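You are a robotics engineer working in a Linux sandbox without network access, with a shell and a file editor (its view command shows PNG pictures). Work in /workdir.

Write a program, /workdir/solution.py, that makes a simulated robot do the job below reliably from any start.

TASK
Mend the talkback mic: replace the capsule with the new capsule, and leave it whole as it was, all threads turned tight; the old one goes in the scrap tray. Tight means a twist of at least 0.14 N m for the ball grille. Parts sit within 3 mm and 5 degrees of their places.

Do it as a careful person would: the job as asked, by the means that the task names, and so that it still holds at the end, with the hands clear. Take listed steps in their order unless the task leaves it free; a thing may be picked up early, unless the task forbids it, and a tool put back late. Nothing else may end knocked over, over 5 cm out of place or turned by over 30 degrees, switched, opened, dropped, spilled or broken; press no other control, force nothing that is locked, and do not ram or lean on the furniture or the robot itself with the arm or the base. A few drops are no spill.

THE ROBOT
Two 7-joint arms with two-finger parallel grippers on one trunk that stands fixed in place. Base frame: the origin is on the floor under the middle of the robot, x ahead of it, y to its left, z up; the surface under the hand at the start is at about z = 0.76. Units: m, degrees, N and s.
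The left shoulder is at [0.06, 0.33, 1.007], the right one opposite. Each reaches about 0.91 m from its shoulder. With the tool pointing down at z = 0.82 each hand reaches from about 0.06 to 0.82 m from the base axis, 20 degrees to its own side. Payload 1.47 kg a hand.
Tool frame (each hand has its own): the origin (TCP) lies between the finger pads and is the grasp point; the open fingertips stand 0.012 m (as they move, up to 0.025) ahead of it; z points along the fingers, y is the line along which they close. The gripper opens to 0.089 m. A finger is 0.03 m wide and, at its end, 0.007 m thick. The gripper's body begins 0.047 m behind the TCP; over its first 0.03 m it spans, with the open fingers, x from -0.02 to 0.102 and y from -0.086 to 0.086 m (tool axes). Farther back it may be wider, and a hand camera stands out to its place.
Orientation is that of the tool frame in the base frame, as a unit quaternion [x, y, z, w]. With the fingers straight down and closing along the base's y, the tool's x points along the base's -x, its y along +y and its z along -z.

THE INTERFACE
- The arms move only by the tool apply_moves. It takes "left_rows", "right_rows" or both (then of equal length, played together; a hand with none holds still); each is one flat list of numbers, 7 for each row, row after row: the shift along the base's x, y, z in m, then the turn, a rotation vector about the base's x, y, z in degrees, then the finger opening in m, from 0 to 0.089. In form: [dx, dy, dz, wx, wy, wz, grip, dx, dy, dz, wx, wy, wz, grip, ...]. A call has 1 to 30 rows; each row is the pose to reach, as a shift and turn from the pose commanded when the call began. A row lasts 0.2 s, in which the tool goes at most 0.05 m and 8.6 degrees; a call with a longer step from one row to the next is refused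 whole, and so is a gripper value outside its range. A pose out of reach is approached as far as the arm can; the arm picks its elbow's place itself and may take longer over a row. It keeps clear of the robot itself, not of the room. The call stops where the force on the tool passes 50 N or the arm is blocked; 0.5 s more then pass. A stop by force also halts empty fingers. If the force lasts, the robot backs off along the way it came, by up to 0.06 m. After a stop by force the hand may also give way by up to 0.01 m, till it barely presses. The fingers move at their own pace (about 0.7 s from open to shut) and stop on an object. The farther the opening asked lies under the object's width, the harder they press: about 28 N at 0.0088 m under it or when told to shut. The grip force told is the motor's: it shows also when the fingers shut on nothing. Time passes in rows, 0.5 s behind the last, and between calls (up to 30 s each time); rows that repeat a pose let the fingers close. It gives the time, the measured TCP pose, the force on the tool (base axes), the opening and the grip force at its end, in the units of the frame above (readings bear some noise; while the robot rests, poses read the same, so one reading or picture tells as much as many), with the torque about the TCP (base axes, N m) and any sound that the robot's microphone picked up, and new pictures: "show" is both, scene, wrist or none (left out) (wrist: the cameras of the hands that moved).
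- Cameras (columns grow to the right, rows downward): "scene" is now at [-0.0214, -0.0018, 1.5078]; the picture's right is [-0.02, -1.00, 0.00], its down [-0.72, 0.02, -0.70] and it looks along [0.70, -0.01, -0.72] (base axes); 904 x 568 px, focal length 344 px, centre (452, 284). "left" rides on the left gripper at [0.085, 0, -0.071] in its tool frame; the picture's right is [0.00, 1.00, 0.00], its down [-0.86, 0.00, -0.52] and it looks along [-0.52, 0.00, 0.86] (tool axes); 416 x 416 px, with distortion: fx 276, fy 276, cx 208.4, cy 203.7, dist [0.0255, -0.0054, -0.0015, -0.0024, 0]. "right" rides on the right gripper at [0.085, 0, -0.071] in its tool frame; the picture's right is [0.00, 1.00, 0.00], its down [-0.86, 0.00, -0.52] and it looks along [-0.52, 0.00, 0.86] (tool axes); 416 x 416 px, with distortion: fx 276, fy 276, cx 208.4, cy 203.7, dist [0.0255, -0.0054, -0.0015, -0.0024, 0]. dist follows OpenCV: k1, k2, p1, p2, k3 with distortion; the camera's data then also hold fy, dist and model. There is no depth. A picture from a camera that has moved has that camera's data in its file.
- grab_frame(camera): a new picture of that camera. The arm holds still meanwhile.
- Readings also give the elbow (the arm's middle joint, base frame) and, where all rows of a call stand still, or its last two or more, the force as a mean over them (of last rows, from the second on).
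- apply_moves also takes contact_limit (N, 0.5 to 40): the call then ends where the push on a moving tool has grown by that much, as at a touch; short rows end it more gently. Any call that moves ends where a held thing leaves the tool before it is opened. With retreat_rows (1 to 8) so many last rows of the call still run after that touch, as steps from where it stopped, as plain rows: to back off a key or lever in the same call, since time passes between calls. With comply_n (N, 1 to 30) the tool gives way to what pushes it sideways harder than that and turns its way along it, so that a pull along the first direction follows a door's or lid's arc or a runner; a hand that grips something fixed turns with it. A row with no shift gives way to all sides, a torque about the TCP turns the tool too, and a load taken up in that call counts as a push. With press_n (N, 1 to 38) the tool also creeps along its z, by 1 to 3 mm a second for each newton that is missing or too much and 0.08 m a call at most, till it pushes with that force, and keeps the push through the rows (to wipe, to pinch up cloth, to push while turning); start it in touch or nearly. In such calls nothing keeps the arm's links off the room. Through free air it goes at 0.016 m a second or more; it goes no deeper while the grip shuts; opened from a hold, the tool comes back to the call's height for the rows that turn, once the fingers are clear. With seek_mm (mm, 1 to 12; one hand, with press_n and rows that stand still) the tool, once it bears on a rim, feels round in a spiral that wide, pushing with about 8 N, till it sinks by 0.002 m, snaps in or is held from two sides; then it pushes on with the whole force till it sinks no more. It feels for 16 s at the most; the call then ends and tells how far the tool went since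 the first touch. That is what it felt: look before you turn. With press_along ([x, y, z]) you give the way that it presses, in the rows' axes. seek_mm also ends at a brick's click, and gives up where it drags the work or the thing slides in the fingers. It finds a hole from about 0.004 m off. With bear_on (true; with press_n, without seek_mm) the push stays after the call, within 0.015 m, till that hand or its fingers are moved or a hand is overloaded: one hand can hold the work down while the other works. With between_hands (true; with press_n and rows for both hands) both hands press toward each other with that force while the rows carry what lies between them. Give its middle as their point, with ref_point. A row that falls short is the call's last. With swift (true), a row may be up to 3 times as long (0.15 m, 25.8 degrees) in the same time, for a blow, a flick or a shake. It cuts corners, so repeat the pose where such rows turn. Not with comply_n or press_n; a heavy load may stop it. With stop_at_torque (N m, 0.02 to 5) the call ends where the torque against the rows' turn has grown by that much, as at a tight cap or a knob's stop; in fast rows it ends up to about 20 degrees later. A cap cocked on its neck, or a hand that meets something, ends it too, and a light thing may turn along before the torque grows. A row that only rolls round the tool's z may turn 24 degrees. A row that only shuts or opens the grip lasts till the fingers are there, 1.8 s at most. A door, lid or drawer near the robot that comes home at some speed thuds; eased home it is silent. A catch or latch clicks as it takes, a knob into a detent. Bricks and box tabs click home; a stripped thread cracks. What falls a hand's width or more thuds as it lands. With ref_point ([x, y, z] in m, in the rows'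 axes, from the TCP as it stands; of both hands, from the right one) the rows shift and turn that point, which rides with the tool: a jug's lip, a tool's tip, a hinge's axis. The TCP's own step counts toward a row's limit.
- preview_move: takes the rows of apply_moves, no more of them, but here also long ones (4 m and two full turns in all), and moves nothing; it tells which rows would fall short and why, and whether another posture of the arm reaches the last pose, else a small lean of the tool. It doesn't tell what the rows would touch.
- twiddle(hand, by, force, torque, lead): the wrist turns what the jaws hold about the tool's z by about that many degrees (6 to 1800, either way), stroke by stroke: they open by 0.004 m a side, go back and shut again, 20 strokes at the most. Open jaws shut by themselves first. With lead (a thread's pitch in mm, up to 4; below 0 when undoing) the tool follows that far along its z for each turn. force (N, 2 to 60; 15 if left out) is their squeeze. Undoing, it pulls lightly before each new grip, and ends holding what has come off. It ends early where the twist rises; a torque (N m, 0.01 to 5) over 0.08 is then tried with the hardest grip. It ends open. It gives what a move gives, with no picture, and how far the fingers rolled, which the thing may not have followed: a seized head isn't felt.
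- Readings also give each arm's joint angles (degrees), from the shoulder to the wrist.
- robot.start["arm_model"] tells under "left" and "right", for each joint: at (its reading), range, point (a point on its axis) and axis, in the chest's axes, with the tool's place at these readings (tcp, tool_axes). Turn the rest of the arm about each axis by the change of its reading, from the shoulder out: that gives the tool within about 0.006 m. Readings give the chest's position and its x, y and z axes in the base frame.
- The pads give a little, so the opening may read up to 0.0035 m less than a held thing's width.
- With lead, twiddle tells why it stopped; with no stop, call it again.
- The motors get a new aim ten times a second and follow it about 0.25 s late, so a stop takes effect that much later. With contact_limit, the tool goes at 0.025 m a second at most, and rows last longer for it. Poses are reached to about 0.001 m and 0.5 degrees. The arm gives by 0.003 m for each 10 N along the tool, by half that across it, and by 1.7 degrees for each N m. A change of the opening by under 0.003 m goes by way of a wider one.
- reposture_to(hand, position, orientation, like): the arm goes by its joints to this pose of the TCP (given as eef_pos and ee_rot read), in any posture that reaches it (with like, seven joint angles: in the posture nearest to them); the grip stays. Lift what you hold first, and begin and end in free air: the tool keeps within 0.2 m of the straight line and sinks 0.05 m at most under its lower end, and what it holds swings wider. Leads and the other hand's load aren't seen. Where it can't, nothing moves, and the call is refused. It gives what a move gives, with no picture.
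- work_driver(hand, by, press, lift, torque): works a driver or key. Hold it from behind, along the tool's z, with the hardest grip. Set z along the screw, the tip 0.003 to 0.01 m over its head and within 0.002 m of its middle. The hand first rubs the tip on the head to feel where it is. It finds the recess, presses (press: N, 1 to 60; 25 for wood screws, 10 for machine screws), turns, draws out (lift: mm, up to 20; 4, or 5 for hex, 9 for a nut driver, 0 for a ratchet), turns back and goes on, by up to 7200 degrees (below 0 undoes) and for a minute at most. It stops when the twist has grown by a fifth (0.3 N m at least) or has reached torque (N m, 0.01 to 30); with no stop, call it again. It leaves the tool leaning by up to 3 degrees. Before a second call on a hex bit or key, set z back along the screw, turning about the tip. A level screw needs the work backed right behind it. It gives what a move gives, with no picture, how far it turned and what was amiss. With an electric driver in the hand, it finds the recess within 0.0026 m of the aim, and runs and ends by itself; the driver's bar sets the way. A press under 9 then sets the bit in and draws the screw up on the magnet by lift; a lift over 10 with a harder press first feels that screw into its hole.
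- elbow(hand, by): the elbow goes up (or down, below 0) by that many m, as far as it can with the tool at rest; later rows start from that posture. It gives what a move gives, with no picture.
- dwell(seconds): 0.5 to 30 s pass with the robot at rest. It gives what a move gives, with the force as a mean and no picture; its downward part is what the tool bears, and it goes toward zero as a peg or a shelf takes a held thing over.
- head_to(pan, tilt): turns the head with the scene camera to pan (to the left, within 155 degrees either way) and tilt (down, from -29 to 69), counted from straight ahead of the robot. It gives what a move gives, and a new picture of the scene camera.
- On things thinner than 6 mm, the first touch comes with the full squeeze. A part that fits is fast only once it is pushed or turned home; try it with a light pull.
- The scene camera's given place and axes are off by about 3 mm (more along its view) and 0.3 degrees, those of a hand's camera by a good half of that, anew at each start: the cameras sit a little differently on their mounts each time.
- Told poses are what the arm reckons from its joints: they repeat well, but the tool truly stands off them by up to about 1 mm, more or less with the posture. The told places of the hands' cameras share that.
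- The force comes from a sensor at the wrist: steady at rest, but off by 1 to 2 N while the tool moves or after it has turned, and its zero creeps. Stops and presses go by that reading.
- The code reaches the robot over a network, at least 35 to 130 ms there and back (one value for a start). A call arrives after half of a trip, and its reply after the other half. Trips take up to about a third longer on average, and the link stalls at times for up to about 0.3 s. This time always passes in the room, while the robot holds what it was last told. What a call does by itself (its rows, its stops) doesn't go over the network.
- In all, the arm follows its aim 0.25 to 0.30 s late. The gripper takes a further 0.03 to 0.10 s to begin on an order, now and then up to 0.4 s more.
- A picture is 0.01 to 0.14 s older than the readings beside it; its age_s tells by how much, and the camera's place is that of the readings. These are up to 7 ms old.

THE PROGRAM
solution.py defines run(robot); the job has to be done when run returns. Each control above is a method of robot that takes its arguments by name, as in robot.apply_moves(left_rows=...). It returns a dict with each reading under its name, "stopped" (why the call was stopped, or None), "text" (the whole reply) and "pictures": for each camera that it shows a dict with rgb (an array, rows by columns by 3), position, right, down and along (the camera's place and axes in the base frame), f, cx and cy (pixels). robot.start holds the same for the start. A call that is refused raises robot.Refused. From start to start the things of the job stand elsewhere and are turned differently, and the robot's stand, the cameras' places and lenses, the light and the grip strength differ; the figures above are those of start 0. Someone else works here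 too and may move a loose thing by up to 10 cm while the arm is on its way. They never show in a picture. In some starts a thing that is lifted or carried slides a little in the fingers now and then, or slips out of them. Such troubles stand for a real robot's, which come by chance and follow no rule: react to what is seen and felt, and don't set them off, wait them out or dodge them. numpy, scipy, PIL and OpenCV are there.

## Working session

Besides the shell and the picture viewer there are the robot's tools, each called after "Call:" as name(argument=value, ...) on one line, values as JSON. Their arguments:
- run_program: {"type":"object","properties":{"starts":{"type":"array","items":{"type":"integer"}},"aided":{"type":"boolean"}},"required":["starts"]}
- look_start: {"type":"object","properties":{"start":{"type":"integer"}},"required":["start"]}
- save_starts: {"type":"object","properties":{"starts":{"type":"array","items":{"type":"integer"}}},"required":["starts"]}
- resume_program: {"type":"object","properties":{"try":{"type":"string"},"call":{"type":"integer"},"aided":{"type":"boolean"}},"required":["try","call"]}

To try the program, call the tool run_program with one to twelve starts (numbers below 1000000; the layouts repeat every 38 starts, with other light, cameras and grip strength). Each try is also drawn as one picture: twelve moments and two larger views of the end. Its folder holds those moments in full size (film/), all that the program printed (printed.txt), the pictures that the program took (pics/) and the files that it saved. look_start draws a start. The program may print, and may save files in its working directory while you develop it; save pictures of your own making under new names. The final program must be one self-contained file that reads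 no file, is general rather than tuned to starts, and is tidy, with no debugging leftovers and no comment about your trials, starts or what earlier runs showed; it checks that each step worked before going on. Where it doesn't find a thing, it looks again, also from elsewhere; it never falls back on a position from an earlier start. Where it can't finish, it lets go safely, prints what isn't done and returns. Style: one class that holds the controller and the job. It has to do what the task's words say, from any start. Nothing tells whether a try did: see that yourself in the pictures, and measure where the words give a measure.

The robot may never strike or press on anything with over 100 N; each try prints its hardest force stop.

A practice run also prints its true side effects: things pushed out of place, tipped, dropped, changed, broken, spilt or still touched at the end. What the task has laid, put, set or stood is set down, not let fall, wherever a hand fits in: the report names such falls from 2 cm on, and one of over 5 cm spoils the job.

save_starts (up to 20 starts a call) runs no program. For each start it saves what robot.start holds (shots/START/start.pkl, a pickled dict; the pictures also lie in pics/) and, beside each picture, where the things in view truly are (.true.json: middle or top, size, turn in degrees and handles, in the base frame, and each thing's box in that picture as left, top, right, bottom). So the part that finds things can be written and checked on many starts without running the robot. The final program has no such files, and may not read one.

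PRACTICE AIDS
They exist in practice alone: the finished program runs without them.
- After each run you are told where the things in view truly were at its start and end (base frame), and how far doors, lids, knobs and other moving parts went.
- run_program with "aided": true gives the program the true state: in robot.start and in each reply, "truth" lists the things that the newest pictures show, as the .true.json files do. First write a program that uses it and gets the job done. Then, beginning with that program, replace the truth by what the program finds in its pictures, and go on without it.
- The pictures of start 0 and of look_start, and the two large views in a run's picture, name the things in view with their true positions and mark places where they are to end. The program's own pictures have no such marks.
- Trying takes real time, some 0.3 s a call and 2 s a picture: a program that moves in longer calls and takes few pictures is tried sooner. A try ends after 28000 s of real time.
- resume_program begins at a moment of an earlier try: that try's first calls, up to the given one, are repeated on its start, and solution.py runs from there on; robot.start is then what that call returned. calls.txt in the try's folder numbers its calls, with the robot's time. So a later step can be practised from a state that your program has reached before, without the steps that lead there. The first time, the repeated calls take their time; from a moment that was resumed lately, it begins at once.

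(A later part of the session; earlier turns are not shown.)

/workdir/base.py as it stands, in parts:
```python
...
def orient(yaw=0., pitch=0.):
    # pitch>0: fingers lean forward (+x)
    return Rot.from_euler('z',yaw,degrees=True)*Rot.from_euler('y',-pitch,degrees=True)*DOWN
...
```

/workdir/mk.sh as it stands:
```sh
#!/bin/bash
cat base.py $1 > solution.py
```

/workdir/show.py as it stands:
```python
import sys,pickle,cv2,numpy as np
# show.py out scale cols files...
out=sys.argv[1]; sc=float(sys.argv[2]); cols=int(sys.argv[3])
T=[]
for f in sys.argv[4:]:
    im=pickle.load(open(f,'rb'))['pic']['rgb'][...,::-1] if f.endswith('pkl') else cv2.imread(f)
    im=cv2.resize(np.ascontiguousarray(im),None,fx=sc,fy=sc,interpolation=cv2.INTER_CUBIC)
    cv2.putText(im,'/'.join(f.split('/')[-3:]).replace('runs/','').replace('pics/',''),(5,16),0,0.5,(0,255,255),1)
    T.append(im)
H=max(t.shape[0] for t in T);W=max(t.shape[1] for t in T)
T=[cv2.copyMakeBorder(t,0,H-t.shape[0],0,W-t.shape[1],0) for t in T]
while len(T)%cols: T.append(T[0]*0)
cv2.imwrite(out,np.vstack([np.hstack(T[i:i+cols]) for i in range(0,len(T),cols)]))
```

View /workdir/v/a.png

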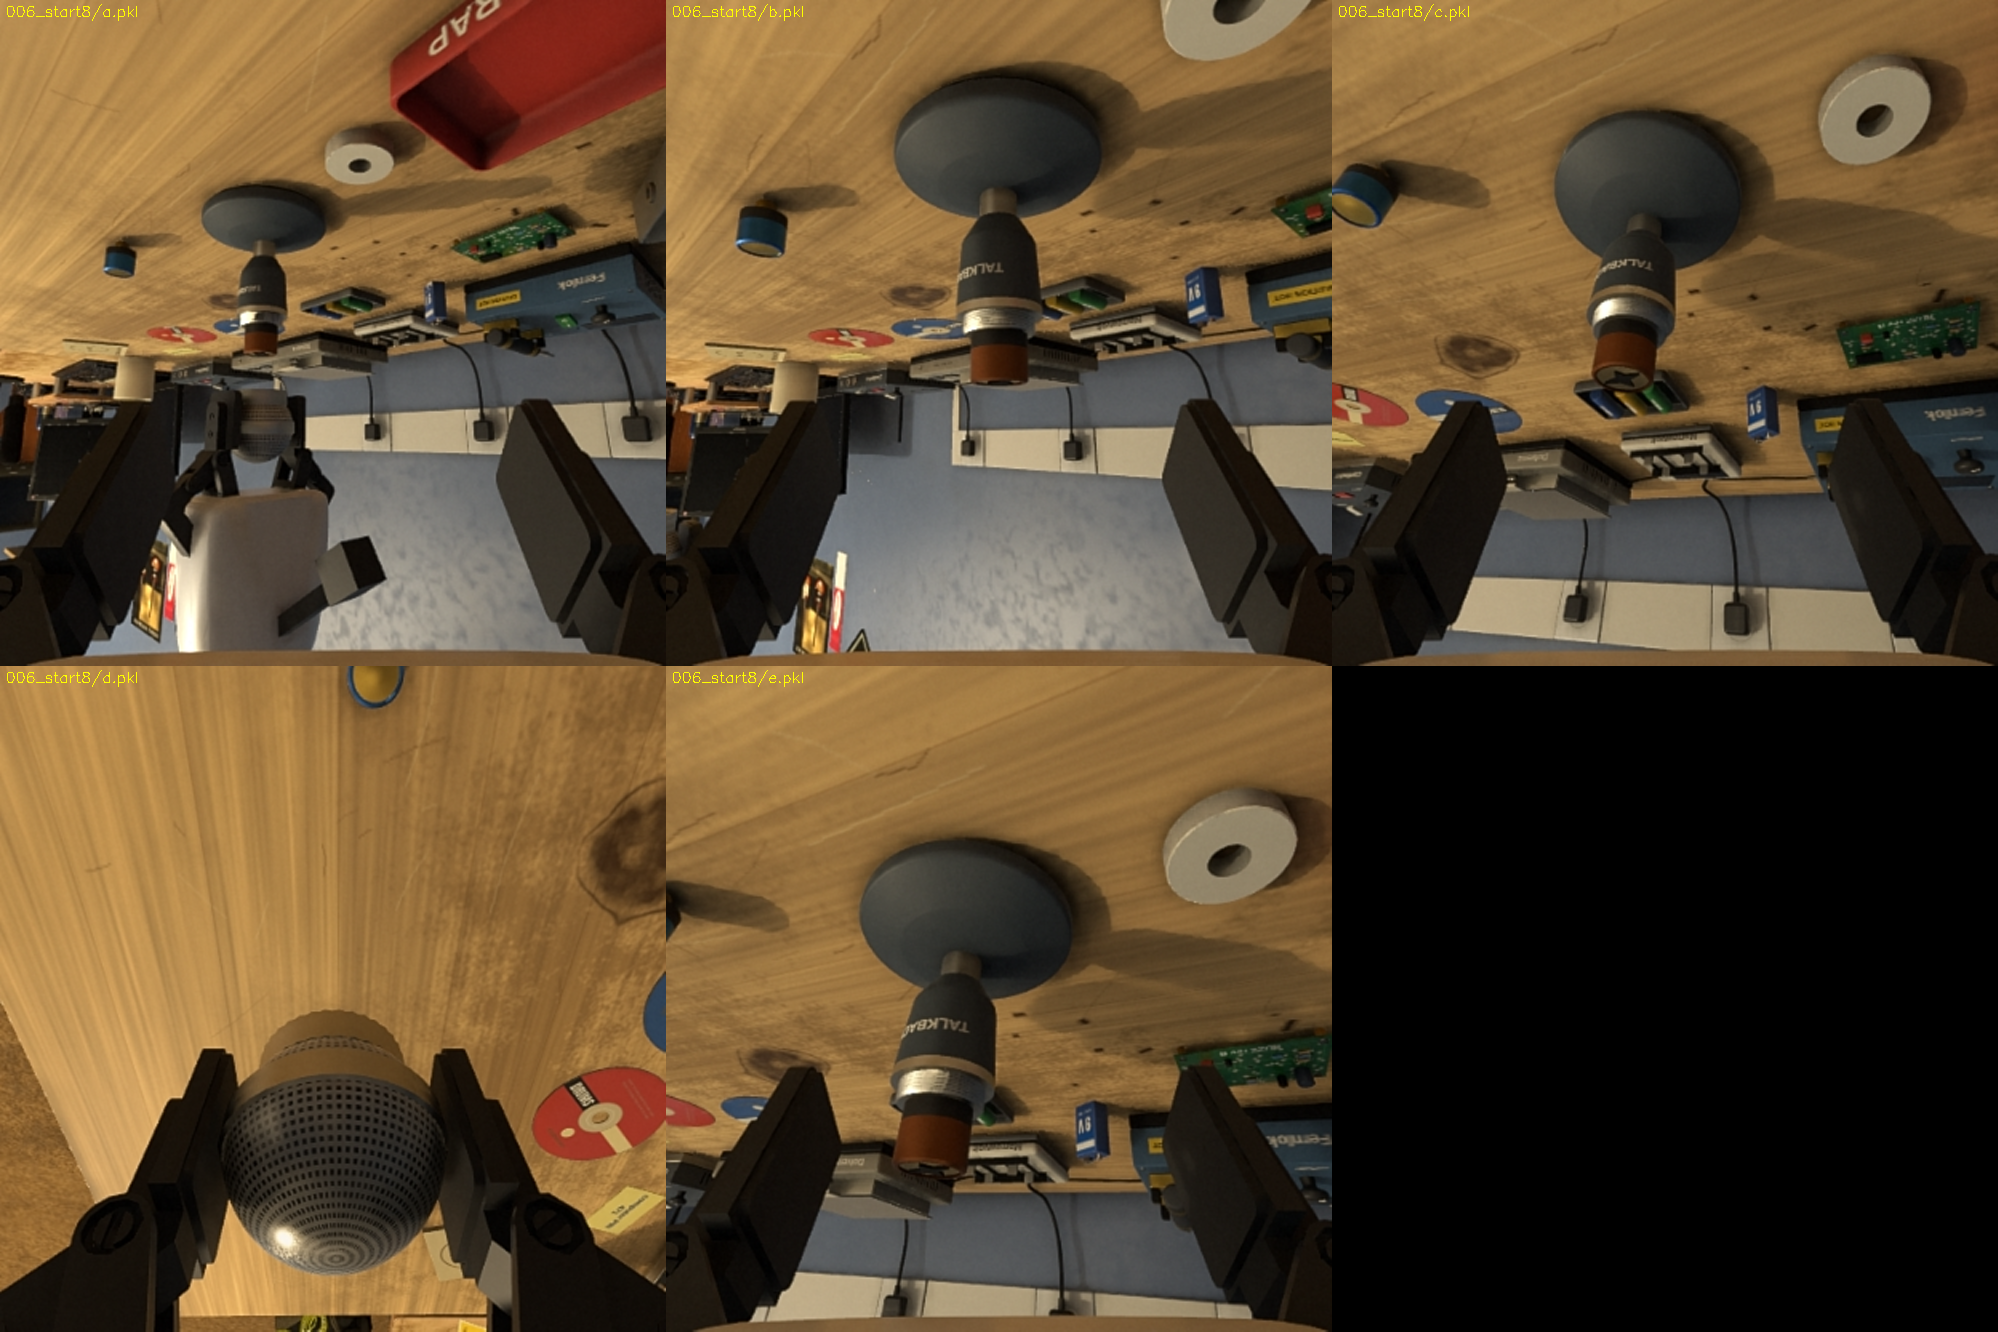

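```bash
cd /workdir; cat > kin.py <<'E'
import numpy as np, pickle
from scipy.spatial.transform import Rotation as Rot
from base import orient
class Arm:
    def __init__(s,m,chest=np.array([0,0,1.007])):
        s.at=np.array(m['at']); s.rng=np.array(m['range']); s.pt=np.array(m['point'])+chest; s.ax=np.array(m['axis']); s.ax/=np.linalg.norm(s.ax,axis=1)[:,None]
        s.tcp=np.array(m['tcp'])+chest; s.R0=Rot.from_matrix(np.array(m['tool_axes']).T).as_matrix()
    def fk(s,q):
        R=np.eye(3); t=np.zeros(3); P=[];A=[]
        Rs=Rot.from_rotvec(s.ax*np.radians(q-s.at)[:,None]).as_matrix()
        for i in range(7):
            P.append(R@s.pt[i]+t); A.append(R@s.ax[i])
            t=t+R@(s.pt[i]-Rs[i]@s.pt[i]); R=R@Rs[i]
        return R@s.tcp+t,R@s.R0,np.array(P),np.array(A)
    def ik(s,p,R,q0,it=100):
        q=np.array(q0,float); R=R.as_matrix()
        for k in range(it):
            x,Rx,P,A=s.fk(q)
            e=np.r_[p-x,0.3*Rot.from_matrix(R@Rx.T).as_rotvec()]
            if np.linalg.norm(e)<1e-4: break
            J=np.vstack([np.cross(A,x-P).T,0.3*A.T])
            dq=np.degrees(J.T@np.linalg.solve(J@J.T+4e-4*np.eye(6),e))
            dq*=min(1,15/np.abs(dq).max())
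            q=np.clip(q+dq,s.rng[:,0],s.rng[:,1])
        return q,np.linalg.norm(e)
if __name__=='__main__':
    np.set_printoptions(precision=3,suppress=True,linewidth=150)
    d=pickle.load(open('shots/0/start.pkl','rb'))
    a=Arm(d['arm_model']['right'])
    print(a.fk(np.array([50.5, 38.1, -46.3, 91.8, 29.9, 63.5, -93.7]))[:2])
    x,R,P,A=a.fk(np.zeros(7)); print(x,R,P,A,sep='\n')
    for z in (0.78,0.87,0.95,1.0):
        for pitch in (0,10,20,30,45,60):
            best=None
            for r in np.arange(0.3,1.0,0.005):
                q,e=a.ik(np.array([0.06+r,-0.33,z]),orient(0,pitch),best[1] if best else [0,10,0,100,0,60,-170])
                if e<1e-3: best=(r,q)
                elif best: break
            print(z,pitch,best)
E
python3 kin.py
```

```text
(array([ 0.635, -0.18 ,  0.874]), array([[-0.003,  1.   , -0.005],
       [ 1.   ,  0.003, -0.001],
       [-0.001, -0.005, -1.   ]]))
[-0.041 -0.33   1.889]
[[-1.  0.  0.]
 [-0. -1. -0.]
 [ 0. -0.  1.]]
[[ 0.06  -0.33   1.007]
 [ 0.06  -0.33   1.007]
 [ 0.06  -0.33   1.3  ]
 [ 0.112 -0.33   1.3  ]
 [ 0.035 -0.33   1.643]
 [ 0.035 -0.33   1.643]
 [-0.041 -0.33   1.739]]
[[ 0.  0.  1.]
 [-0.  1.  0.]
 [ 0. -0.  1.]
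 [-0.  1.  0.]
 [-0. -0.  1.]
 [-0.  1.  0.]
 [ 0. -0.  1.]]
0.78 0 (np.float64(0.7200000000000004), array([  -5.781,   71.731,   17.721,   36.065,  -17.521,   73.787, -175.   ]))
0.78 10 (np.float64(0.34500000000000003), array([  22.198,   -3.953,  -23.871,  162.876,   -6.908,   10.811, -175.   ]))
0.78 20 (np.float64(0.36000000000000004), array([  -9.825,   -0.753,    7.977,  167.141,   -6.676,   -6.432, -175.   ]))
0.78 30 (np.float64(0.8350000000000004), array([  -3.892,   81.794,   14.624,   28.448,  -17.985,   40.756, -175.   ]))
0.78 45 (np.float64(0.8650000000000004), array([  -2.483,   83.358,    6.671,   34.082,  -11.419,   17.85 , -175.   ]))
0.78 60 (np.float64(0.8750000000000004), array([  -0.887,   89.174,    0.861,   33.721,   -6.42 ,   -2.909, -174.776]))
0.87 0 (np.float64(0.39000000000000007), array([  33.346,   -8.204,  -33.225,  141.816,   -6.325,   45.228, -175.   ]))
0.87 10 (np.float64(0.4250000000000001), array([  30.492,   -6.963,  -30.809,  144.221,   -6.602,   31.912, -175.   ]))
0.87 20 (np.float64(0.4550000000000001), array([  28.653,   -4.677,  -29.434,  147.089,   -6.557,   17.074, -175.   ]))
0.87 30 (np.float64(0.47000000000000014), array([  17.245,   -2.407,  -18.489,  151.841,   -6.374,    0.445, -175.   ]))
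0.87 45 (np.float64(0.4200000000000001), array([ -28.624,   -4.653,   26.941,  169.623,   -5.376,  -30.626, -175.   ]))
0.87 60 (np.float64(0.8950000000000005), array([  -2.167,   84.492,    6.402,   27.402,  -12.866,    8.323, -173.564]))
0.95 0 (np.float64(0.4250000000000001), array([  36.75 ,   -9.034,  -35.306,  127.843,   -6.038,   59.681, -175.   ]))
0.95 10 (np.float64(0.46500000000000014), array([  35.811,   -7.975,  -34.864,  129.928,   -6.446,   46.772, -175.   ]))
0.95 20 (np.float64(0.49500000000000016), array([  30.893,   -7.142,  -30.587,  133.773,   -6.675,   32.513, -175.   ]))
0.95 30 (np.float64(0.5200000000000002), array([  26.217,   -5.315,  -26.588,  137.85 ,   -6.599,   16.986, -175.   ]))
0.95 45 (np.float64(0.8700000000000006), array([  -3.83 ,   67.836,   11.222,   35.128,  -14.243,   32.713, -175.   ]))
0.95 60 (np.float64(0.47000000000000014), array([ -32.041,   -5.338,   30.452,  164.649,   -4.376,  -40.206, -175.   ]))
1.0 0 (np.float64(0.4350000000000001), array([  37.3  ,   -9.553,  -35.042,  119.864,   -5.899,   68.079, -175.   ]))
1.0 10 (np.float64(0.47500000000000014), array([  35.466,   -9.007,  -33.714,  122.366,   -6.421,   55.27 , -175.   ]))
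1.0 20 (np.float64(0.5100000000000002), array([  32.617,   -8.087,  -31.545,  125.803,   -6.719,   41.233, -175.   ]))
1.0 30 (np.float64(0.5400000000000003), array([  29.757,   -6.385,  -29.457,  129.627,   -6.718,   26.044, -175.   ]))
1.0 45 (np.float64(0.5700000000000003), array([  21.973,   -2.422,  -22.751,  135.988,   -6.032,    1.25 , -175.   ]))
1.0 60 (np.float64(0.5350000000000001), array([ -23.848,   -4.291,   22.287,  150.992,   -4.861,  -27.143, -175.   ]))
```

```bash
cd /workdir; cat > base.py <<'E'
import numpy as np, cv2, pickle
from scipy.spatial.transform import Rotation as Rot
SH={'left':np.array([0.06,0.33]),'right':np.array([0.06,-0.33])}
def orient(az=0., lean=0., roll=0.):
    return Rot.from_euler('z',az,degrees=True)*Rot.from_euler('y',-lean,degrees=True)*Rot.from_euler('z',roll,degrees=True)*Rot.from_euler('x',180,degrees=True)
def azim(p,h='right'):
    d=np.array(p[:2])-SH[h]; return np.degrees(np.arctan2(d[1],d[0]))
class Ctl:
    def __init__(s, robot):
        s.r=robot; s.last=robot.start; s.n=0
        if 'left_eef_pos' not in s.last: s.last=robot.dwell(seconds=0.5)
        s.pos={};s.rot={}
        s.sync('left'); s.sync('right')
        s.grip={h:(min(0.089,s.last[h+'_width']) if s.last[h+'_gripper_force']<5 else 0.) for h in('left','right')}
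    def sync(s,h):
        s.pos[h]=np.array(s.last[h+'_eef_pos']); s.rot[h]=Rot.from_quat(s.last[h+'_ee_rot'])
    def rep(s,h,tag=''):
        l=s.last
        ex=[x for x in l['text'].split('\n') if not x.startswith(('left','right','chest','head','t:'))]
        print(tag,h[0],'t',l['t'],'p',l[h+'_eef_pos'],'F',l.get(h+'_mean force',l[h+'_wrist_force']),'T',l[h+'_torque'],'w',l[h+'_width'],'g',l[h+'_gripper_force'],'J',[round(x) for x in l[h+'_joint angles']],ex or '')
    def go(s,h,p=None,R=None,g=None,step=0.04,astep=8.,hold=1,tag='go',**kw):
        p=s.pos[h] if p is None else np.array(p,float)
        R=s.rot[h] if R is None else R
        if g is not None: s.grip[h]=g
        while True:
            d=p-s.pos[h]; w=(R*s.rot[h].inv()).as_rotvec(degrees=True)
            n=max(1,int(np.ceil(max(np.linalg.norm(d)/step,np.linalg.norm(w)/astep))))
            m=min(n,30-hold)
            rows=[]
            for i in range(1,m+1): rows+=[*(d*i/n),*(w*i/n),s.grip[h]]
            if m==n: rows+=rows[-7:]*hold
            s.last=s.r.apply_moves(**{h+'_rows':[float(x) for x in rows]},**kw)
            if s.last['stopped'] or 'press_n' in kw or 'comply_n' in kw:
                s.sync(h); break
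            s.pos[h]=s.pos[h]+d*m/n; s.rot[h]=Rot.from_rotvec(w*m/n,degrees=True)*s.rot[h]
            if np.linalg.norm(s.pos[h]-s.last[h+'_eef_pos'])>0.008:
                print('SHORT'); s.sync(h); break
            if m==n: break
        if tag: s.rep(h,tag)
        return s.last
    def rel(s,h,d,**kw): return s.go(h,s.pos[h]+np.array(d),**kw)
    def tw(s,h='right',**kw):
        s.last=s.r.twiddle(hand=h,**kw); s.sync(h); s.rep(h,'twiddle')
        s.grip[h]=s.last[h+'_width'] if s.last[h+'_gripper_force']<3 else 0.
        return s.last
    def pic(s,c,name=None):
        r=s.r.grab_frame(camera=c)
        p=r['pictures'][c]; s.tr=r
        if name: pickle.dump({'pic':p,'truth':r.get('truth'),'state':{k:v for k,v in s.last.items() if k not in('pictures',)}},open(name+'.pkl','wb'))
        for t in r.get('truth',[]):
            if t['name'] in('ball grille','talkback microphone','capsule','new capsule'): print('      ',t['name'],t['centre'],t['yaw'],t['tilt'],t['foot_top_z'])
        return p
    def truth(s,name,r=None):
        for t in (r or s.r.start)['truth']:
            if t['name']==name and 'centre' in t: return t
E
cat > e4.py <<'E'
def run(robot):
    c=Ctl(robot); R='right'
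    m=np.array(c.truth('ball grille')['centre']); n=np.array(c.truth('new capsule')['centre'])
    az=azim(m)
    c.go('left',[0.35,0.3,1.1])
    c.go(R,[m[0]-0.05,m[1],1.0],orient(-180-80))
    c.go(R,[m[0],m[1],0.94],orient(az))
    c.pic(R,'a')
    c.go(R,[m[0],m[1],0.874],step=0.02)
    c.tw(by=-1440,force=20,torque=0.6,lead=-1.0)
    c.rel(R,[0,0,0.04],step=0.005)
    c.pic(R,'b')
    spot=m[:2]+[-0.15,0.03]
    c.go(R,[*spot,0.92],orient(azim(spot)))
    c.go(R,[*spot,0.80],step=0.02)
    c.go(R,[*spot,0.775],step=0.003,contact_limit=3)
    c.go(R,g=0.075)
    c.pic(R,'c')
    c.rel(R,[0,0,0.06]); c.pic(R,'d')
    c.go(R,[*spot,0.93])
    c.go(R,[*m[:2],0.93],orient(az)); c.pic(R,'e')
    c.go(R,[*m[:2],0.875],g=0.05,step=0.02); c.pic(R,'f')
    c.go(R,g=0.0); c.pic(R,'g')
    for i in range(10):
        c.rel(R,[0,0,0.001],hold=3)
    c.pic(R,'h')
E
./mk.sh e4.py
```

```text
(no output)
```

Call:
run_program(starts=[8], aided=true)

```text
start 8: the program ran to its end; ended at 111 s after 33 calls; force stops 0; side effects: grille is still touched; picture: runs/007_start8/film.png
truly, at the start (base frame, m): new capsule middle [0.571, -0.319, 0.775], turned 138.0 degrees; ball grille middle [0.635, -0.18, 0.874], turned -90.0 degrees; scrap tray top [0.625, 0.045, 0.764], turned -88.0 degrees; talkback microphone middle [0.635, -0.18, 0.808], turned -90.0 degrees
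truly, at the end (base frame, m): new capsule middle [0.571, -0.319, 0.775], turned 138.0 degrees; ball grille middle [0.635, -0.18, 0.877], turned 57.0 degrees; scrap tray top [0.625, 0.045, 0.764], turned -88.0 degrees; talkback microphone middle [0.635, -0.18, 0.808], turned -90.0 degrees; capsule holder middle [0.625, -0.065, 0.766], turned -90.0 degrees; pedal circuit board middle [0.815, -0.05, 0.77], turned -86.0 degrees; scrap tray middle [0.625, 0.045, 0.772], turned -88.0 degrees; block battery middle [0.885, -0.175, 0.784], turned -55.0 degrees; cell tray middle [0.85, -0.298, 0.766], turned -90.0 degrees; rechargeable cell middle [0.85, -0.326, 0.771], turned -90.0 degrees; cordless soldering iron middle [0.995, -0.115, 0.832], turned -90.0 degrees; open pedal shell middle [0.79, 0.095, 0.778], turned -114.0 degrees; heat knob middle [0.94, -0.015, 0.822], turned to 0.0 degrees (shut 0.0, open 270.0); soldering station switch middle [0.959, -0.055, 0.815], turned to -12.0 degrees (shut -12.0, open 12.0); soldering station middle [0.98, -0.06, 0.797], turned -90.0 degrees; tool drawer middle [0.48, 0.035, 0.623], slid to 0.0 (shut 0.0, open 0.32)
truly, parts that move: heat knob turns from 0 (shut) to 270 (open) degrees: 0 at the start, 0 to 0 on the way, 0 at the end; left spring contact slides from 0 (shut) to 5 (open) mm: -0 at the start, -0 to -0 on the way, -0 at the end; soldering station switch turns from -12 (shut) to 12 (open) degrees: -12 at the start, -12 to -12 on the way, -12 at the end; tool drawer slides from 0 (shut) to 320 (open) mm: 0 at the start, 0 to 0 on the way, 0 at the end
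0.6352, -0.1805, 0.9294] F [-0.4, 0.1, 0.0] T [-0.02, -0.04, 0.0] w 0.0745 g 0.1 J [13, 26, 2, 88, -1, 66, 0] 
       new capsule [0.571, -0.319, 0.775] 138.0 0 [0.76, 0.791]
       ball grille [0.635, -0.18, 0.877] 60.0 0 [0.851, 0.903]
       talkback microphone [0.635, -0.18, 0.808] -90.0 0 [0.76, 0.856]
SHORT
go r t 96.2 p [0.6402, -0.178, 0.9071] F [-10.9, -2.0, 42.9] T [-0.1, 0.52, -0.02] w 0.0545 g 15.1 J [13, 27, 2, 91, -1, 61, 0] 
       new capsule [0.571, -0.319, 0.775] 138.0 0 [0.76, 0.791]
       ball grille [0.635, -0.18, 0.877] 57.0 0 [0.85, 0.903]
       talkback microphone [0.635, -0.18, 0.808] -90.0 0 [0.76, 0.856]
go r t 97.2 p [0.64, -0.1782, 0.9089] F [-12.25, -2.83, 44.88] T [-0.11, 0.63, 0.0] w 0.0487 g 27.1 J [13, 27, 2, 91, -1, 61, 1] 
       new capsule [0.571, -0.319, 0.775] 138.0 0 [0.76, 0.791]
       ball grille [0.635, -0.18, 0.877] 57.0 0 [0.85, 0.903]
       talkback microphone [0.635, -0.18, 0.808] -90.0 0 [0.76, 0.856]
go r t 98.6 p [0.6401, -0.1782, 0.909] F [-11.41, -2.15, 44.04] T [-0.21, 0.65, -0.03] w 0.0487 g 27.4 J [13, 27, 2, 91, -1, 61, 1] 
go r t 100.0 p [0.6401, -0.1781, 0.909] F [-10.7, -1.92, 42.68] T [-0.17, 0.6, -0.04] w 0.0487 g 26.8 J [13, 27, 2, 91, -1, 61, 1] 
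go r t 101.4 p [0.6401, -0.1782, 0.909] F [-9.96, -1.72, 41.29] T [-0.06, 0.57, -0.05] w 0.0484 g 27.1 J [13, 27, 2, 91, -1, 61, 1] 
go r t 102.8 p [0.6402, -0.1781, 0.909] F [-9.05, -1.59, 39.8] T [-0.14, 0.53, -0.04] w 0.0484 g 27.0 J [13, 27, 2, 91, -1, 61, 1] 
go r t 104.2 p [0.6402, -0.1781, 0.909] F [-8.32, -1.3, 38.24] T [-0.15, 0.53, -0.04] w 0.0484 g 26.7 J [13, 27, 2, 91, -1, 61, 1] 
go r t 105.5 p [0.6402, -0.1781, 0.909] F [-7.49, -1.04, 36.9] T [-0.12, 0.45, -0.03] w 0.0484 g 27.3 J [13, 27, 2, 91, -1, 61, 1] 
go r t 106.9 p [0.6402, -0.1781, 0.909] F [-6.71, -0.79, 35.47] T [-0.13, 0.46, -0.03] w 0.0484 g 26.5 J [13, 27, 2, 91, -1, 61, 1] 
go r t 108.3 p [0.6403, -0.1781, 0.9091] F [-5.93, -0.65, 34.02] T [-0.11, 0.46, -0.02] w 0.0484 g 26.5 J [13, 27, 2, 91, -1, 61, 1] 
go r t 109.7 p [0.6403, -0.1781, 0.9091] F [-5.28, -0.46, 32.72] T [-0.13, 0.39, -0.03] w 0.0484 g 26.2 J [13, 27, 2, 91, -1, 61, 1] 
SHORT
go r t 111.0 p [0.6403, -0.1781, 0.9091] F [-5.12, -0.44, 32.35] T [-0.13, 0.41, -0.05] w 0.0484 g 26.5 J [13, 27, 2, 91, -1, 61, 1] 
       new capsule [0.571, -0.319, 0.775] 138.0 0 [0.76, 0.791]
       ball grille [0.635, -0.18, 0.877] 57.0 0 [0.85, 0.903]
       talkback microphone [0.635, -0.18, 0.808] -90.0 0 [0.76, 0.856]
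```

```bash
cd /workdir; head -40 runs/007_start8/printed.txt | cut -c1-300; cat runs/007_start8/calls.txt | head -12
```

```text
go l t 2.2 p [0.35, 0.3002, 1.0997] F [0.0, 0.0, -0.1] T [0.0, 0.0, 0.0] w 0.0887 g 0.1 J [33, -38, -18, 126, -11, 90, -161] 
go r t 5.2 p [0.5856, -0.18, 1.0004] F [-0.1, 1.2, 1.3] T [-0.17, 0.0, -0.01] w 0.0887 g 0.0 J [58, 20, -50, 94, 16, 74, -95] 
go r t 8.1 p [0.6348, -0.1802, 0.9402] F [0.2, 1.9, 1.8] T [-0.25, 0.08, -0.01] w 0.0887 g 0.1 J [57, 39, -58, 86, 34, 74, -20] 
       new capsule [0.571, -0.319, 0.775] 138.0 0 [0.76, 0.791]
       ball grille [0.635, -0.18, 0.874] -90.0 0 [0.848, 0.9]
       talkback microphone [0.635, -0.18, 0.808] -90.0 0 [0.76, 0.856]
go r t 9.8 p [0.635, -0.1805, 0.874] F [0.5, 1.8, 2.2] T [-0.25, 0.11, 0.0] w 0.0887 g 0.1 J [56, 43, -56, 92, 38, 66, -23] 
twiddle r t 77.8 p [0.635, -0.1791, 0.8771] F [-0.08, 0.44, 0.23] T [-0.04, 0.0, 0.0] w 0.0745 g 0.1 J [4, 29, 14, 93, -8, 59, -145] ['fingers rolled: -870.0', 'strokes: 6']
go r t 80.4 p [0.6349, -0.1791, 0.9171] F [0.2, 0.5, 0.1] T [-0.07, 0.03, -0.01] w 0.0745 g 0.1 J [3, 27, 14, 90, -8, 64, -146] 
       new capsule [0.571, -0.319, 0.775] 138.0 0 [0.76, 0.791]
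       ball grille [0.635, -0.18, 0.877] 60.0 0 [0.851, 0.903]
       talkback microphone [0.635, -0.18, 0.808] -90.0 0 [0.76, 0.856]
go r t 84.8 p [0.485, -0.1501, 0.9199] F [0.0, 2.2, 2.0] T [-0.29, 0.04, -0.01] w 0.0745 g 0.0 J [18, 1, 6, 123, 0, 55, 0] 
go r t 86.8 p [0.4843, -0.1502, 0.7999] F [-0.1, 1.8, 1.8] T [-0.24, 0.02, -0.01] w 0.0745 g 0.0 J [18, 14, 5, 130, -2, 36, 1] 
go r t 89.2 p [0.4846, -0.1497, 0.7791] F [-0.2, 0.0, 0.8] T [-0.02, 0.01, -0.01] w 0.0745 g 0.5 J [18, 17, 5, 130, -3, 33, 2] ["stopped in row 9 (right hand): the force on the tool changed by as much as was asked; the commanded pose now lies on the row's line, as far along as the tool got"]
go r t 90.2 p [0.4848, -0.1497, 0.7791] F [-0.1, -0.1, 0.61] T [0.03, 0.04, -0.01] w 0.0745 g 0.1 J [18, 17, 5, 130, -3, 33, 2] 
       new capsule [0.571, -0.319, 0.775] 138.0 0 [0.76, 0.791]
       ball grille [0.635, -0.18, 0.877] 60.0 0 [0.851, 0.903]
       talkback microphone [0.635, -0.18, 0.808] -90.0 0 [0.76, 0.856]
go r t 91.5 p [0.485, -0.1497, 0.8386] F [0.4, 0.0, -0.2] T [-0.01, 0.07, 0.0] w 0.0745 g 0.0 J [17, 9, 6, 129, -1, 42, 1] 
       new capsule [0.571, -0.319, 0.775] 138.0 0 [0.76, 0.791]
       ball grille [0.635, -0.18, 0.877] 60.0 0 [0.851, 0.903]
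       talkback microphone [0.635, -0.18, 0.808] -90.0 0 [0.76, 0.856]
go r t 92.9 p [0.4851, -0.1506, 0.9294] F [-0.1, -0.1, -0.1] T [0.02, -0.02, 0.0] w 0.0745 g 0.1 J [17, 1, 6, 123, 0, 57, 0] 
go r t 94.5 p [0.6352, -0.1805, 0.9294] F [-0.4, 0.1, 0.0] T [-0.02, -0.04, 0.0] w 0.0745 g 0.1 J [13, 26, 2, 88, -1, 66, 0] 
       new capsule [0.571, -0.319, 0.775] 138.0 0 [0.76, 0.791]
       ball grille [0.635, -0.18, 0.877] 60.0 0 [0.851, 0.903]
       talkback microphone [0.635, -0.18, 0.808] -90.0 0 [0.76, 0.856]
SHORT
go r t 96.2 p [0.6402, -0.178, 0.9071] F [-10.9, -2.0, 42.9] T [-0.1, 0.52, -0.02] w 0.0545 g 15.1 J [13, 27, 2, 91, -1, 61, 0] 
       new capsule [0.571, -0.319, 0.775] 138.0 0 [0.76, 0.791]
       ball grille [0.635, -0.18, 0.877] 57.0 0 [0.85, 0.903]
       talkback microphone [0.635, -0.18, 0.808] -90.0 0 [0.76, 0.856]
go r t 97.2 p [0.64, -0.1782, 0.9089] F [-12.25, -2.83, 44.88] T [-0.11, 0.63, 0.0] w 0.0487 g 27.1 J [13, 27, 2, 91, -1, 61, 1] 
       new capsule [0.571, -0.319, 0.775] 138.0 0 [0.76, 0.791]
       ball grille [0.635, -0.18, 0.877] 57.0 0 [0.85, 0.903]
       talkback microphone [0.635, -0.18, 0.808] -90.0 0 [0.76, 0.856]
go r t 98.6 p [0.6401, -0.1782, 0.909] F [-11.41, -2.15, 44.04] T [-0.21, 0.65, -0.03] w 0.0487 g 27.4 J [13, 27, 2, 91, -1, 61, 1] 
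go r t 100.0 p [0.6401, -0.1781, 0.909] F [-10.7, -1.92, 42.68] T [-0.17, 0.6, -0.04] w 0.0487 g 26.8 J [13, 27, 2, 91, -1, 61, 1] 
go r t 101.4 p [0.6401, -0.1782, 0.909] F [-9.96, -1.72, 41.29] T [-0.06, 0.57, -0.05] w 0.0484 g 27.1 J [13, 27, 2, 91, -1, 61, 1] 
1 2.2 s apply_moves
2 5.2 s apply_moves
3 8.1 s apply_moves
4 8.2 s grab_frame
5 9.8 s apply_moves
6 77.8 s twiddle
7 80.4 s apply_moves
8 80.4 s grab_frame
9 84.8 s apply_moves
10 86.8 s apply_moves
11 89.2 s apply_moves
12 90.2 s apply_moves
```

```bash
cd /workdir; cat > e5.py <<'E'
def run(robot):
    c=Ctl(robot); R='right'
    m=np.array([0.635,-0.18,0.874])
    az=azim(m)
    for i in range(3):
        r=c.tw(by=-720,force=20,torque=0.6,lead=-1.0)
        if r['stopped']: print(r['stopped']); break
    c.pic(R)
    c.rel(R,[0,0,0.04],step=0.005)
    c.pic(R,'b')
    spot=m[:2]+[-0.15,0.03]
    c.go(R,[*spot,0.92],orient(azim(spot),0,60))
    c.go(R,[*spot,0.81],orient(azim(spot)),step=0.02)
    c.pic(R)
    c.go(R,[*spot,0.775],step=0.003,contact_limit=4)
    c.go(R,g=0.075)
    c.pic(R,'c')
    c.rel(R,[0,0,0.06]); c.pic(R,'d')
    c.go(R,[*spot,0.93])
    c.go(R,[*m[:2],0.93],orient(az)); c.pic(R,'e')
    c.go(R,g=0.05)
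    c.go(R,[*m[:2],0.883],step=0.01,contact_limit=5); c.pic(R,'f')
    c.go(R,g=0.0); c.pic(R,'g')
    for i in range(10):
        c.rel(R,[0,0,0.001],hold=3)
    c.pic(R,'h')
E
./mk.sh e5.py
```

```text
(no output)
```

Call:
resume_program(try="runs/007_start8", call=6, aided=true)

```text
start 8: the program ran to its end; ended at 146 s after 31 calls; force stops 0; side effects: capsule old is still touched; picture: runs/008_start8/film.png
truly, at the start (base frame, m): new capsule middle [0.571, -0.319, 0.775], turned 138.0 degrees; ball grille middle [0.635, -0.18, 0.874], turned -90.0 degrees; scrap tray top [0.625, 0.045, 0.764], turned -88.0 degrees; talkback microphone middle [0.635, -0.18, 0.808], turned -90.0 degrees
truly, at the end (base frame, m): new capsule middle [0.571, -0.319, 0.775], turned 138.0 degrees; ball grille middle [0.485, -0.15, 0.786], turned -82.0 degrees; capsule middle [0.635, -0.18, 0.873], turned -90.0 degrees; scrap tray top [0.625, 0.045, 0.764], turned -88.0 degrees; talkback microphone middle [0.635, -0.18, 0.808], turned -90.0 degrees; capsule holder middle [0.625, -0.065, 0.766], turned -90.0 degrees; pedal circuit board middle [0.815, -0.05, 0.77], turned -86.0 degrees; scrap tray middle [0.625, 0.045, 0.772], turned -88.0 degrees; block battery middle [0.885, -0.175, 0.784], turned -55.0 degrees; cell tray middle [0.85, -0.298, 0.766], turned -90.0 degrees; rechargeable cell middle [0.85, -0.326, 0.771], turned -90.0 degrees; open pedal shell middle [0.79, 0.095, 0.778], turned -114.0 degrees; cordless soldering iron middle [0.995, -0.115, 0.832], turned -90.0 degrees; heat knob middle [0.94, -0.015, 0.822], turned to 0.0 degrees (shut 0.0, open 270.0); soldering station switch middle [0.959, -0.055, 0.815], turned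 to -12.0 degrees (shut -12.0, open 12.0); tool drawer middle [0.48, 0.035, 0.623], slid to 0.0 (shut 0.0, open 0.32)
truly, parts that move: heat knob turns from 0 (shut) to 270 (open) degrees: 0 at the start, 0 to 0 on the way, 0 at the end; left spring contact slides from 0 (shut) to 5 (open) mm: -0 at the start, -0 to -0 on the way, -0 at the end; soldering station switch turns from -12 (shut) to 12 (open) degrees: -12 at the start, -12 to -12 on the way, -12 at the end; tool drawer slides from 0 (shut) to 320 (open) mm: 0 at the start, 0 to 0 on the way, 0 at the end
08] -90.0 0 [0.76, 0.856]
go r t 125.9 p [0.6344, -0.1805, 0.93] F [0.33, -0.06, -0.34] T [0.0, 0.06, 0.0] w 0.0496 g 0.0 J [5, 26, 11, 89, -5, 66, 3] 
go r t 128.6 p [0.6343, -0.1801, 0.8826] F [0.0, -0.2, 0.5] T [0.04, 0.0, 0.0] w 0.0496 g 0.1 J [6, 28, 11, 93, -6, 59, 4] 
       new capsule [0.571, -0.319, 0.775] 138.0 0 [0.76, 0.791]
       ball grille [0.485, -0.15, 0.786] -82.0 0 [0.76, 0.812]
       capsule [0.635, -0.18, 0.863] -90.0 0 [0.847, 0.878]
       talkback microphone [0.635, -0.18, 0.808] -90.0 0 [0.76, 0.856]
go r t 130.0 p [0.6342, -0.1797, 0.8829] F [-0.51, 0.53, 0.31] T [0.02, -0.13, -0.02] w 0.0255 g 27.5 J [6, 28, 11, 93, -6, 59, 4] 
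       new capsule [0.571, -0.319, 0.775] 138.0 0 [0.76, 0.791]
       ball grille [0.485, -0.15, 0.786] -82.0 0 [0.76, 0.812]
       capsule [0.635, -0.18, 0.863] -90.0 0 [0.847, 0.878]
       talkback microphone [0.635, -0.18, 0.808] -90.0 0 [0.76, 0.856]
go r t 132.3 p [0.6343, -0.1798, 0.8859] F [-0.26, 0.87, 0.34] T [0.0, -0.05, 0.0] w 0.0255 g 27.7 J [6, 28, 11, 93, -6, 59, 4] ['heard: pop']
go r t 134.4 p [0.6343, -0.1797, 0.8855] F [-0.59, 0.34, -0.23] T [-0.03, -0.07, 0.0] w 0.0255 g 28.3 J [6, 28, 11, 93, -6, 59, 4] 
go r t 135.8 p [0.6341, -0.1799, 0.8865] F [-0.43, 0.13, -0.25] T [0.05, -0.07, -0.01] w 0.0255 g 28.0 J [6, 28, 11, 93, -6, 59, 4] 
go r t 137.2 p [0.6341, -0.1798, 0.8874] F [-0.56, 0.09, -0.34] T [-0.01, -0.12, -0.01] w 0.0255 g 27.4 J [6, 28, 11, 93, -6, 60, 4] 
go r t 138.6 p [0.6341, -0.1799, 0.8883] F [-0.39, 0.04, -0.32] T [0.06, -0.05, -0.01] w 0.0255 g 28.3 J [6, 28, 11, 93, -6, 60, 4] 
go r t 139.9 p [0.6345, -0.18, 0.8893] F [-0.4, -0.08, -0.43] T [0.02, -0.07, 0.0] w 0.0255 g 27.6 J [6, 28, 11, 93, -6, 60, 4] 
go r t 141.3 p [0.6342, -0.1798, 0.8903] F [-0.35, -0.1, -0.4] T [0.0, -0.04, 0.0] w 0.0255 g 27.8 J [6, 28, 11, 93, -6, 60, 4] 
go r t 142.7 p [0.6342, -0.1798, 0.891] F [-0.2, 0.02, -0.33] T [-0.01, -0.03, 0.0] w 0.0255 g 28.2 J [6, 28, 11, 92, -6, 60, 4] 
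go r t 144.1 p [0.634, -0.1801, 0.892] F [-0.36, 0.2, -0.29] T [0.0, -0.05, 0.0] w 0.0255 g 27.9 J [6, 28, 11, 92, -6, 60, 4] 
go r t 145.4 p [0.6342, -0.18, 0.8928] F [-0.44, 0.17, -0.28] T [0.0, -0.06, 0.0] w 0.0255 g 28.2 J [6, 28, 11, 92, -6, 60, 4] 
       new capsule [0.571, -0.319, 0.775] 138.0 0 [0.76, 0.791]
       ball grille [0.485, -0.15, 0.786] -82.0 0 [0.76, 0.812]
       capsule [0.635, -0.18, 0.873] -90.0 0 [0.857, 0.888]
       talkback microphone [0.635, -0.18, 0.808] -90.0 0 [0.76, 0.856]
```

```bash
cd /workdir; D=$(ls -d runs/* | tail -1); cat $D/printed.txt | grep -v "new caps" | cut -c1-300; cat $D/calls.txt | tr '\n' ';'; python3 show.py v/a.png 1.2 4 $D/*.pkl
```

```text
twiddle r t 108.4 p [0.635, -0.1788, 0.883] F [0.3, -0.1, -0.9] T [0.01, 0.03, -0.01] w 0.0505 g 28.0 J [-6, 31, 26, 92, -16, 61, -170] ['fingers rolled: -390.0', 'strokes: 3', 'stopped: it has come off its thread and is still held']
it has come off its thread and is still held
       ball grille [0.635, -0.179, 0.882] 89.0 1 [0.856, 0.909]
       talkback microphone [0.635, -0.18, 0.808] -90.0 0 [0.76, 0.856]
go r t 111.0 p [0.6348, -0.1792, 0.9232] F [0.4, -0.4, -0.7] T [0.05, 0.04, -0.01] w 0.0505 g 27.8 J [-7, 29, 27, 89, -15, 66, -171] 
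       ball grille [0.635, -0.179, 0.919] 89.0 1 [0.892, 0.945]
       capsule [0.635, -0.18, 0.863] -90.0 0 [0.847, 0.878]
       talkback microphone [0.635, -0.18, 0.808] -90.0 0 [0.76, 0.856]
go r t 114.7 p [0.485, -0.1498, 0.9196] F [0.2, 1.4, 0.6] T [-0.18, 0.05, 0.0] w 0.0505 g 28.1 J [3, 2, 20, 123, 0, 55, -60] 
go r t 117.0 p [0.4857, -0.1499, 0.8103] F [0.1, 2.1, 1.7] T [-0.27, 0.05, -0.01] w 0.0505 g 27.5 J [8, 13, 15, 130, -6, 38, 4] 
       ball grille [0.485, -0.15, 0.802] -83.0 0 [0.776, 0.828]
       talkback microphone [0.635, -0.18, 0.808] -90.0 0 [0.76, 0.856]
go r t 119.2 p [0.4857, -0.1499, 0.7939] F [0.2, -0.2, -0.6] T [0.03, 0.01, 0.01] w 0.0505 g 28.5 J [8, 16, 15, 130, -7, 35, 5] ["stopped in row 8 (right hand): the force on the tool changed by as much as was asked; the commanded pose now lies on the row's line, as far along as the tool got"]
go r t 120.6 p [0.4857, -0.1499, 0.7939] F [0.16, -0.24, -0.04] T [0.03, -0.01, 0.0] w 0.0745 g 0.0 J [8, 15, 15, 130, -7, 35, 5] 
       ball grille [0.485, -0.15, 0.786] -82.0 0 [0.76, 0.812]
       talkback microphone [0.635, -0.18, 0.808] -90.0 0 [0.76, 0.856]
go r t 121.8 p [0.485, -0.1503, 0.8535] F [0.0, 0.3, -0.1] T [-0.04, 0.01, 0.0] w 0.0745 g 0.1 J [7, 8, 16, 128, -3, 44, 2] 
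       ball grille [0.485, -0.15, 0.786] -82.0 0 [0.76, 0.812]
       talkback microphone [0.635, -0.18, 0.808] -90.0 0 [0.76, 0.856]
go r t 123.1 p [0.4846, -0.1501, 0.9301] F [0.3, 0.1, -0.9] T [-0.01, 0.04, 0.0] w 0.0745 g 0.0 J [7, 1, 16, 122, 0, 57, 0] 
go r t 124.7 p [0.6342, -0.1804, 0.9292] F [0.3, -0.5, -0.3] T [0.08, 0.05, 0.0] w 0.0745 g 0.0 J [5, 26, 11, 89, -5, 66, 3] 
       ball grille [0.485, -0.15, 0.786] -82.0 0 [0.76, 0.812]
       capsule [0.635, -0.18, 0.863] -90.0 0 [0.847, 0.878]
       talkback microphone [0.635, -0.18, 0.808] -90.0 0 [0.76, 0.856]
go r t 125.9 p [0.6344, -0.1805, 0.93] F [0.33, -0.06, -0.34] T [0.0, 0.06, 0.0] w 0.0496 g 0.0 J [5, 26, 11, 89, -5, 66, 3] 
go r t 128.6 p [0.6343, -0.1801, 0.8826] F [0.0, -0.2, 0.5] T [0.04, 0.0, 0.0] w 0.0496 g 0.1 J [6, 28, 11, 93, -6, 59, 4] 
       ball grille [0.485, -0.15, 0.786] -82.0 0 [0.76, 0.812]
       capsule [0.635, -0.18, 0.863] -90.0 0 [0.847, 0.878]
       talkback microphone [0.635, -0.18, 0.808] -90.0 0 [0.76, 0.856]
go r t 130.0 p [0.6342, -0.1797, 0.8829] F [-0.51, 0.53, 0.31] T [0.02, -0.13, -0.02] w 0.0255 g 27.5 J [6, 28, 11, 93, -6, 59, 4] 
       ball grille [0.485, -0.15, 0.786] -82.0 0 [0.76, 0.812]
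       capsule [0.635, -0.18, 0.863] -90.0 0 [0.847, 0.878]
       talkback microphone [0.635, -0.18, 0.808] -90.0 0 [0.76, 0.856]
go r t 132.3 p [0.6343, -0.1798, 0.8859] F [-0.26, 0.87, 0.34] T [0.0, -0.05, 0.0] w 0.0255 g 27.7 J [6, 28, 11, 93, -6, 59, 4] ['heard: pop']
go r t 134.4 p [0.6343, -0.1797, 0.8855] F [-0.59, 0.34, -0.23] T [-0.03, -0.07, 0.0] w 0.0255 g 28.3 J [6, 28, 11, 93, -6, 59, 4] 
go r t 135.8 p [0.6341, -0.1799, 0.8865] F [-0.43, 0.13, -0.25] T [0.05, -0.07, -0.01] w 0.0255 g 28.0 J [6, 28, 11, 93, -6, 59, 4] 
go r t 137.2 p [0.6341, -0.1798, 0.8874] F [-0.56, 0.09, -0.34] T [-0.01, -0.12, -0.01] w 0.0255 g 27.4 J [6, 28, 11, 93, -6, 60, 4] 
go r t 138.6 p [0.6341, -0.1799, 0.8883] F [-0.39, 0.04, -0.32] T [0.06, -0.05, -0.01] w 0.0255 g 28.3 J [6, 28, 11, 93, -6, 60, 4] 
go r t 139.9 p [0.6345, -0.18, 0.8893] F [-0.4, -0.08, -0.43] T [0.02, -0.07, 0.0] w 0.0255 g 27.6 J [6, 28, 11, 93, -6, 60, 4] 
go r t 141.3 p [0.6342, -0.1798, 0.8903] F [-0.35, -0.1, -0.4] T [0.0, -0.04, 0.0] w 0.0255 g 27.8 J [6, 28, 11, 93, -6, 60, 4] 
go r t 142.7 p [0.6342, -0.1798, 0.891] F [-0.2, 0.02, -0.33] T [-0.01, -0.03, 0.0] w 0.0255 g 28.2 J [6, 28, 11, 92, -6, 60, 4] 
go r t 144.1 p [0.634, -0.1801, 0.892] F [-0.36, 0.2, -0.29] T [0.0, -0.05, 0.0] w 0.0255 g 27.9 J [6, 28, 11, 92, -6, 60, 4] 
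go r t 145.4 p [0.6342, -0.18, 0.8928] F [-0.44, 0.17, -0.28] T [0.0, -0.06, 0.0] w 0.0255 g 28.2 J [6, 28, 11, 92, -6, 60, 4] 
       ball grille [0.485, -0.15, 0.786] -82.0 0 [0.76, 0.812]
       capsule [0.635, -0.18, 0.873] -90.0 0 [0.857, 0.888]
       talkback microphone [0.635, -0.18, 0.808] -90.0 0 [0.76, 0.856]
1 2.2 s apply_moves;2 5.2 s apply_moves;3 8.1 s apply_moves;4 8.2 s grab_frame;5 9.8 s apply_moves;6 77.8 s twiddle;7 108.4 s twiddle;8 108.4 s grab_frame;9 111.0 s apply_moves;10 111.1 s grab_frame;11 114.7 s apply_moves;12 117.0 s apply_moves;13 117.1 s grab_frame;14 119.2 s apply_moves;15 120.6 s apply_moves;16 120.7 s grab_frame;17 121.8 s apply_moves;18 121.9 s grab_frame;19 123.1 s apply_moves;20 124.7 s apply_moves;21 124.7 s grab_frame;22 125.9 s apply_moves;23 128.6 s apply_moves;24 128.7 s grab_frame;25 130.0 s apply_moves;26 130.1 s grab_frame;27 132.3 s apply_moves;28 134.4 s apply_moves;29 135.8 s apply_moves;30 137.2 s apply_moves;31 138.6 s apply_moves;32 139.9 s apply_moves;33 141.3 s apply_moves;34 142.7 s apply_moves;35 144.1 s apply_moves;36 145.4 s apply_moves;37 145.5 s grab_frame;
```

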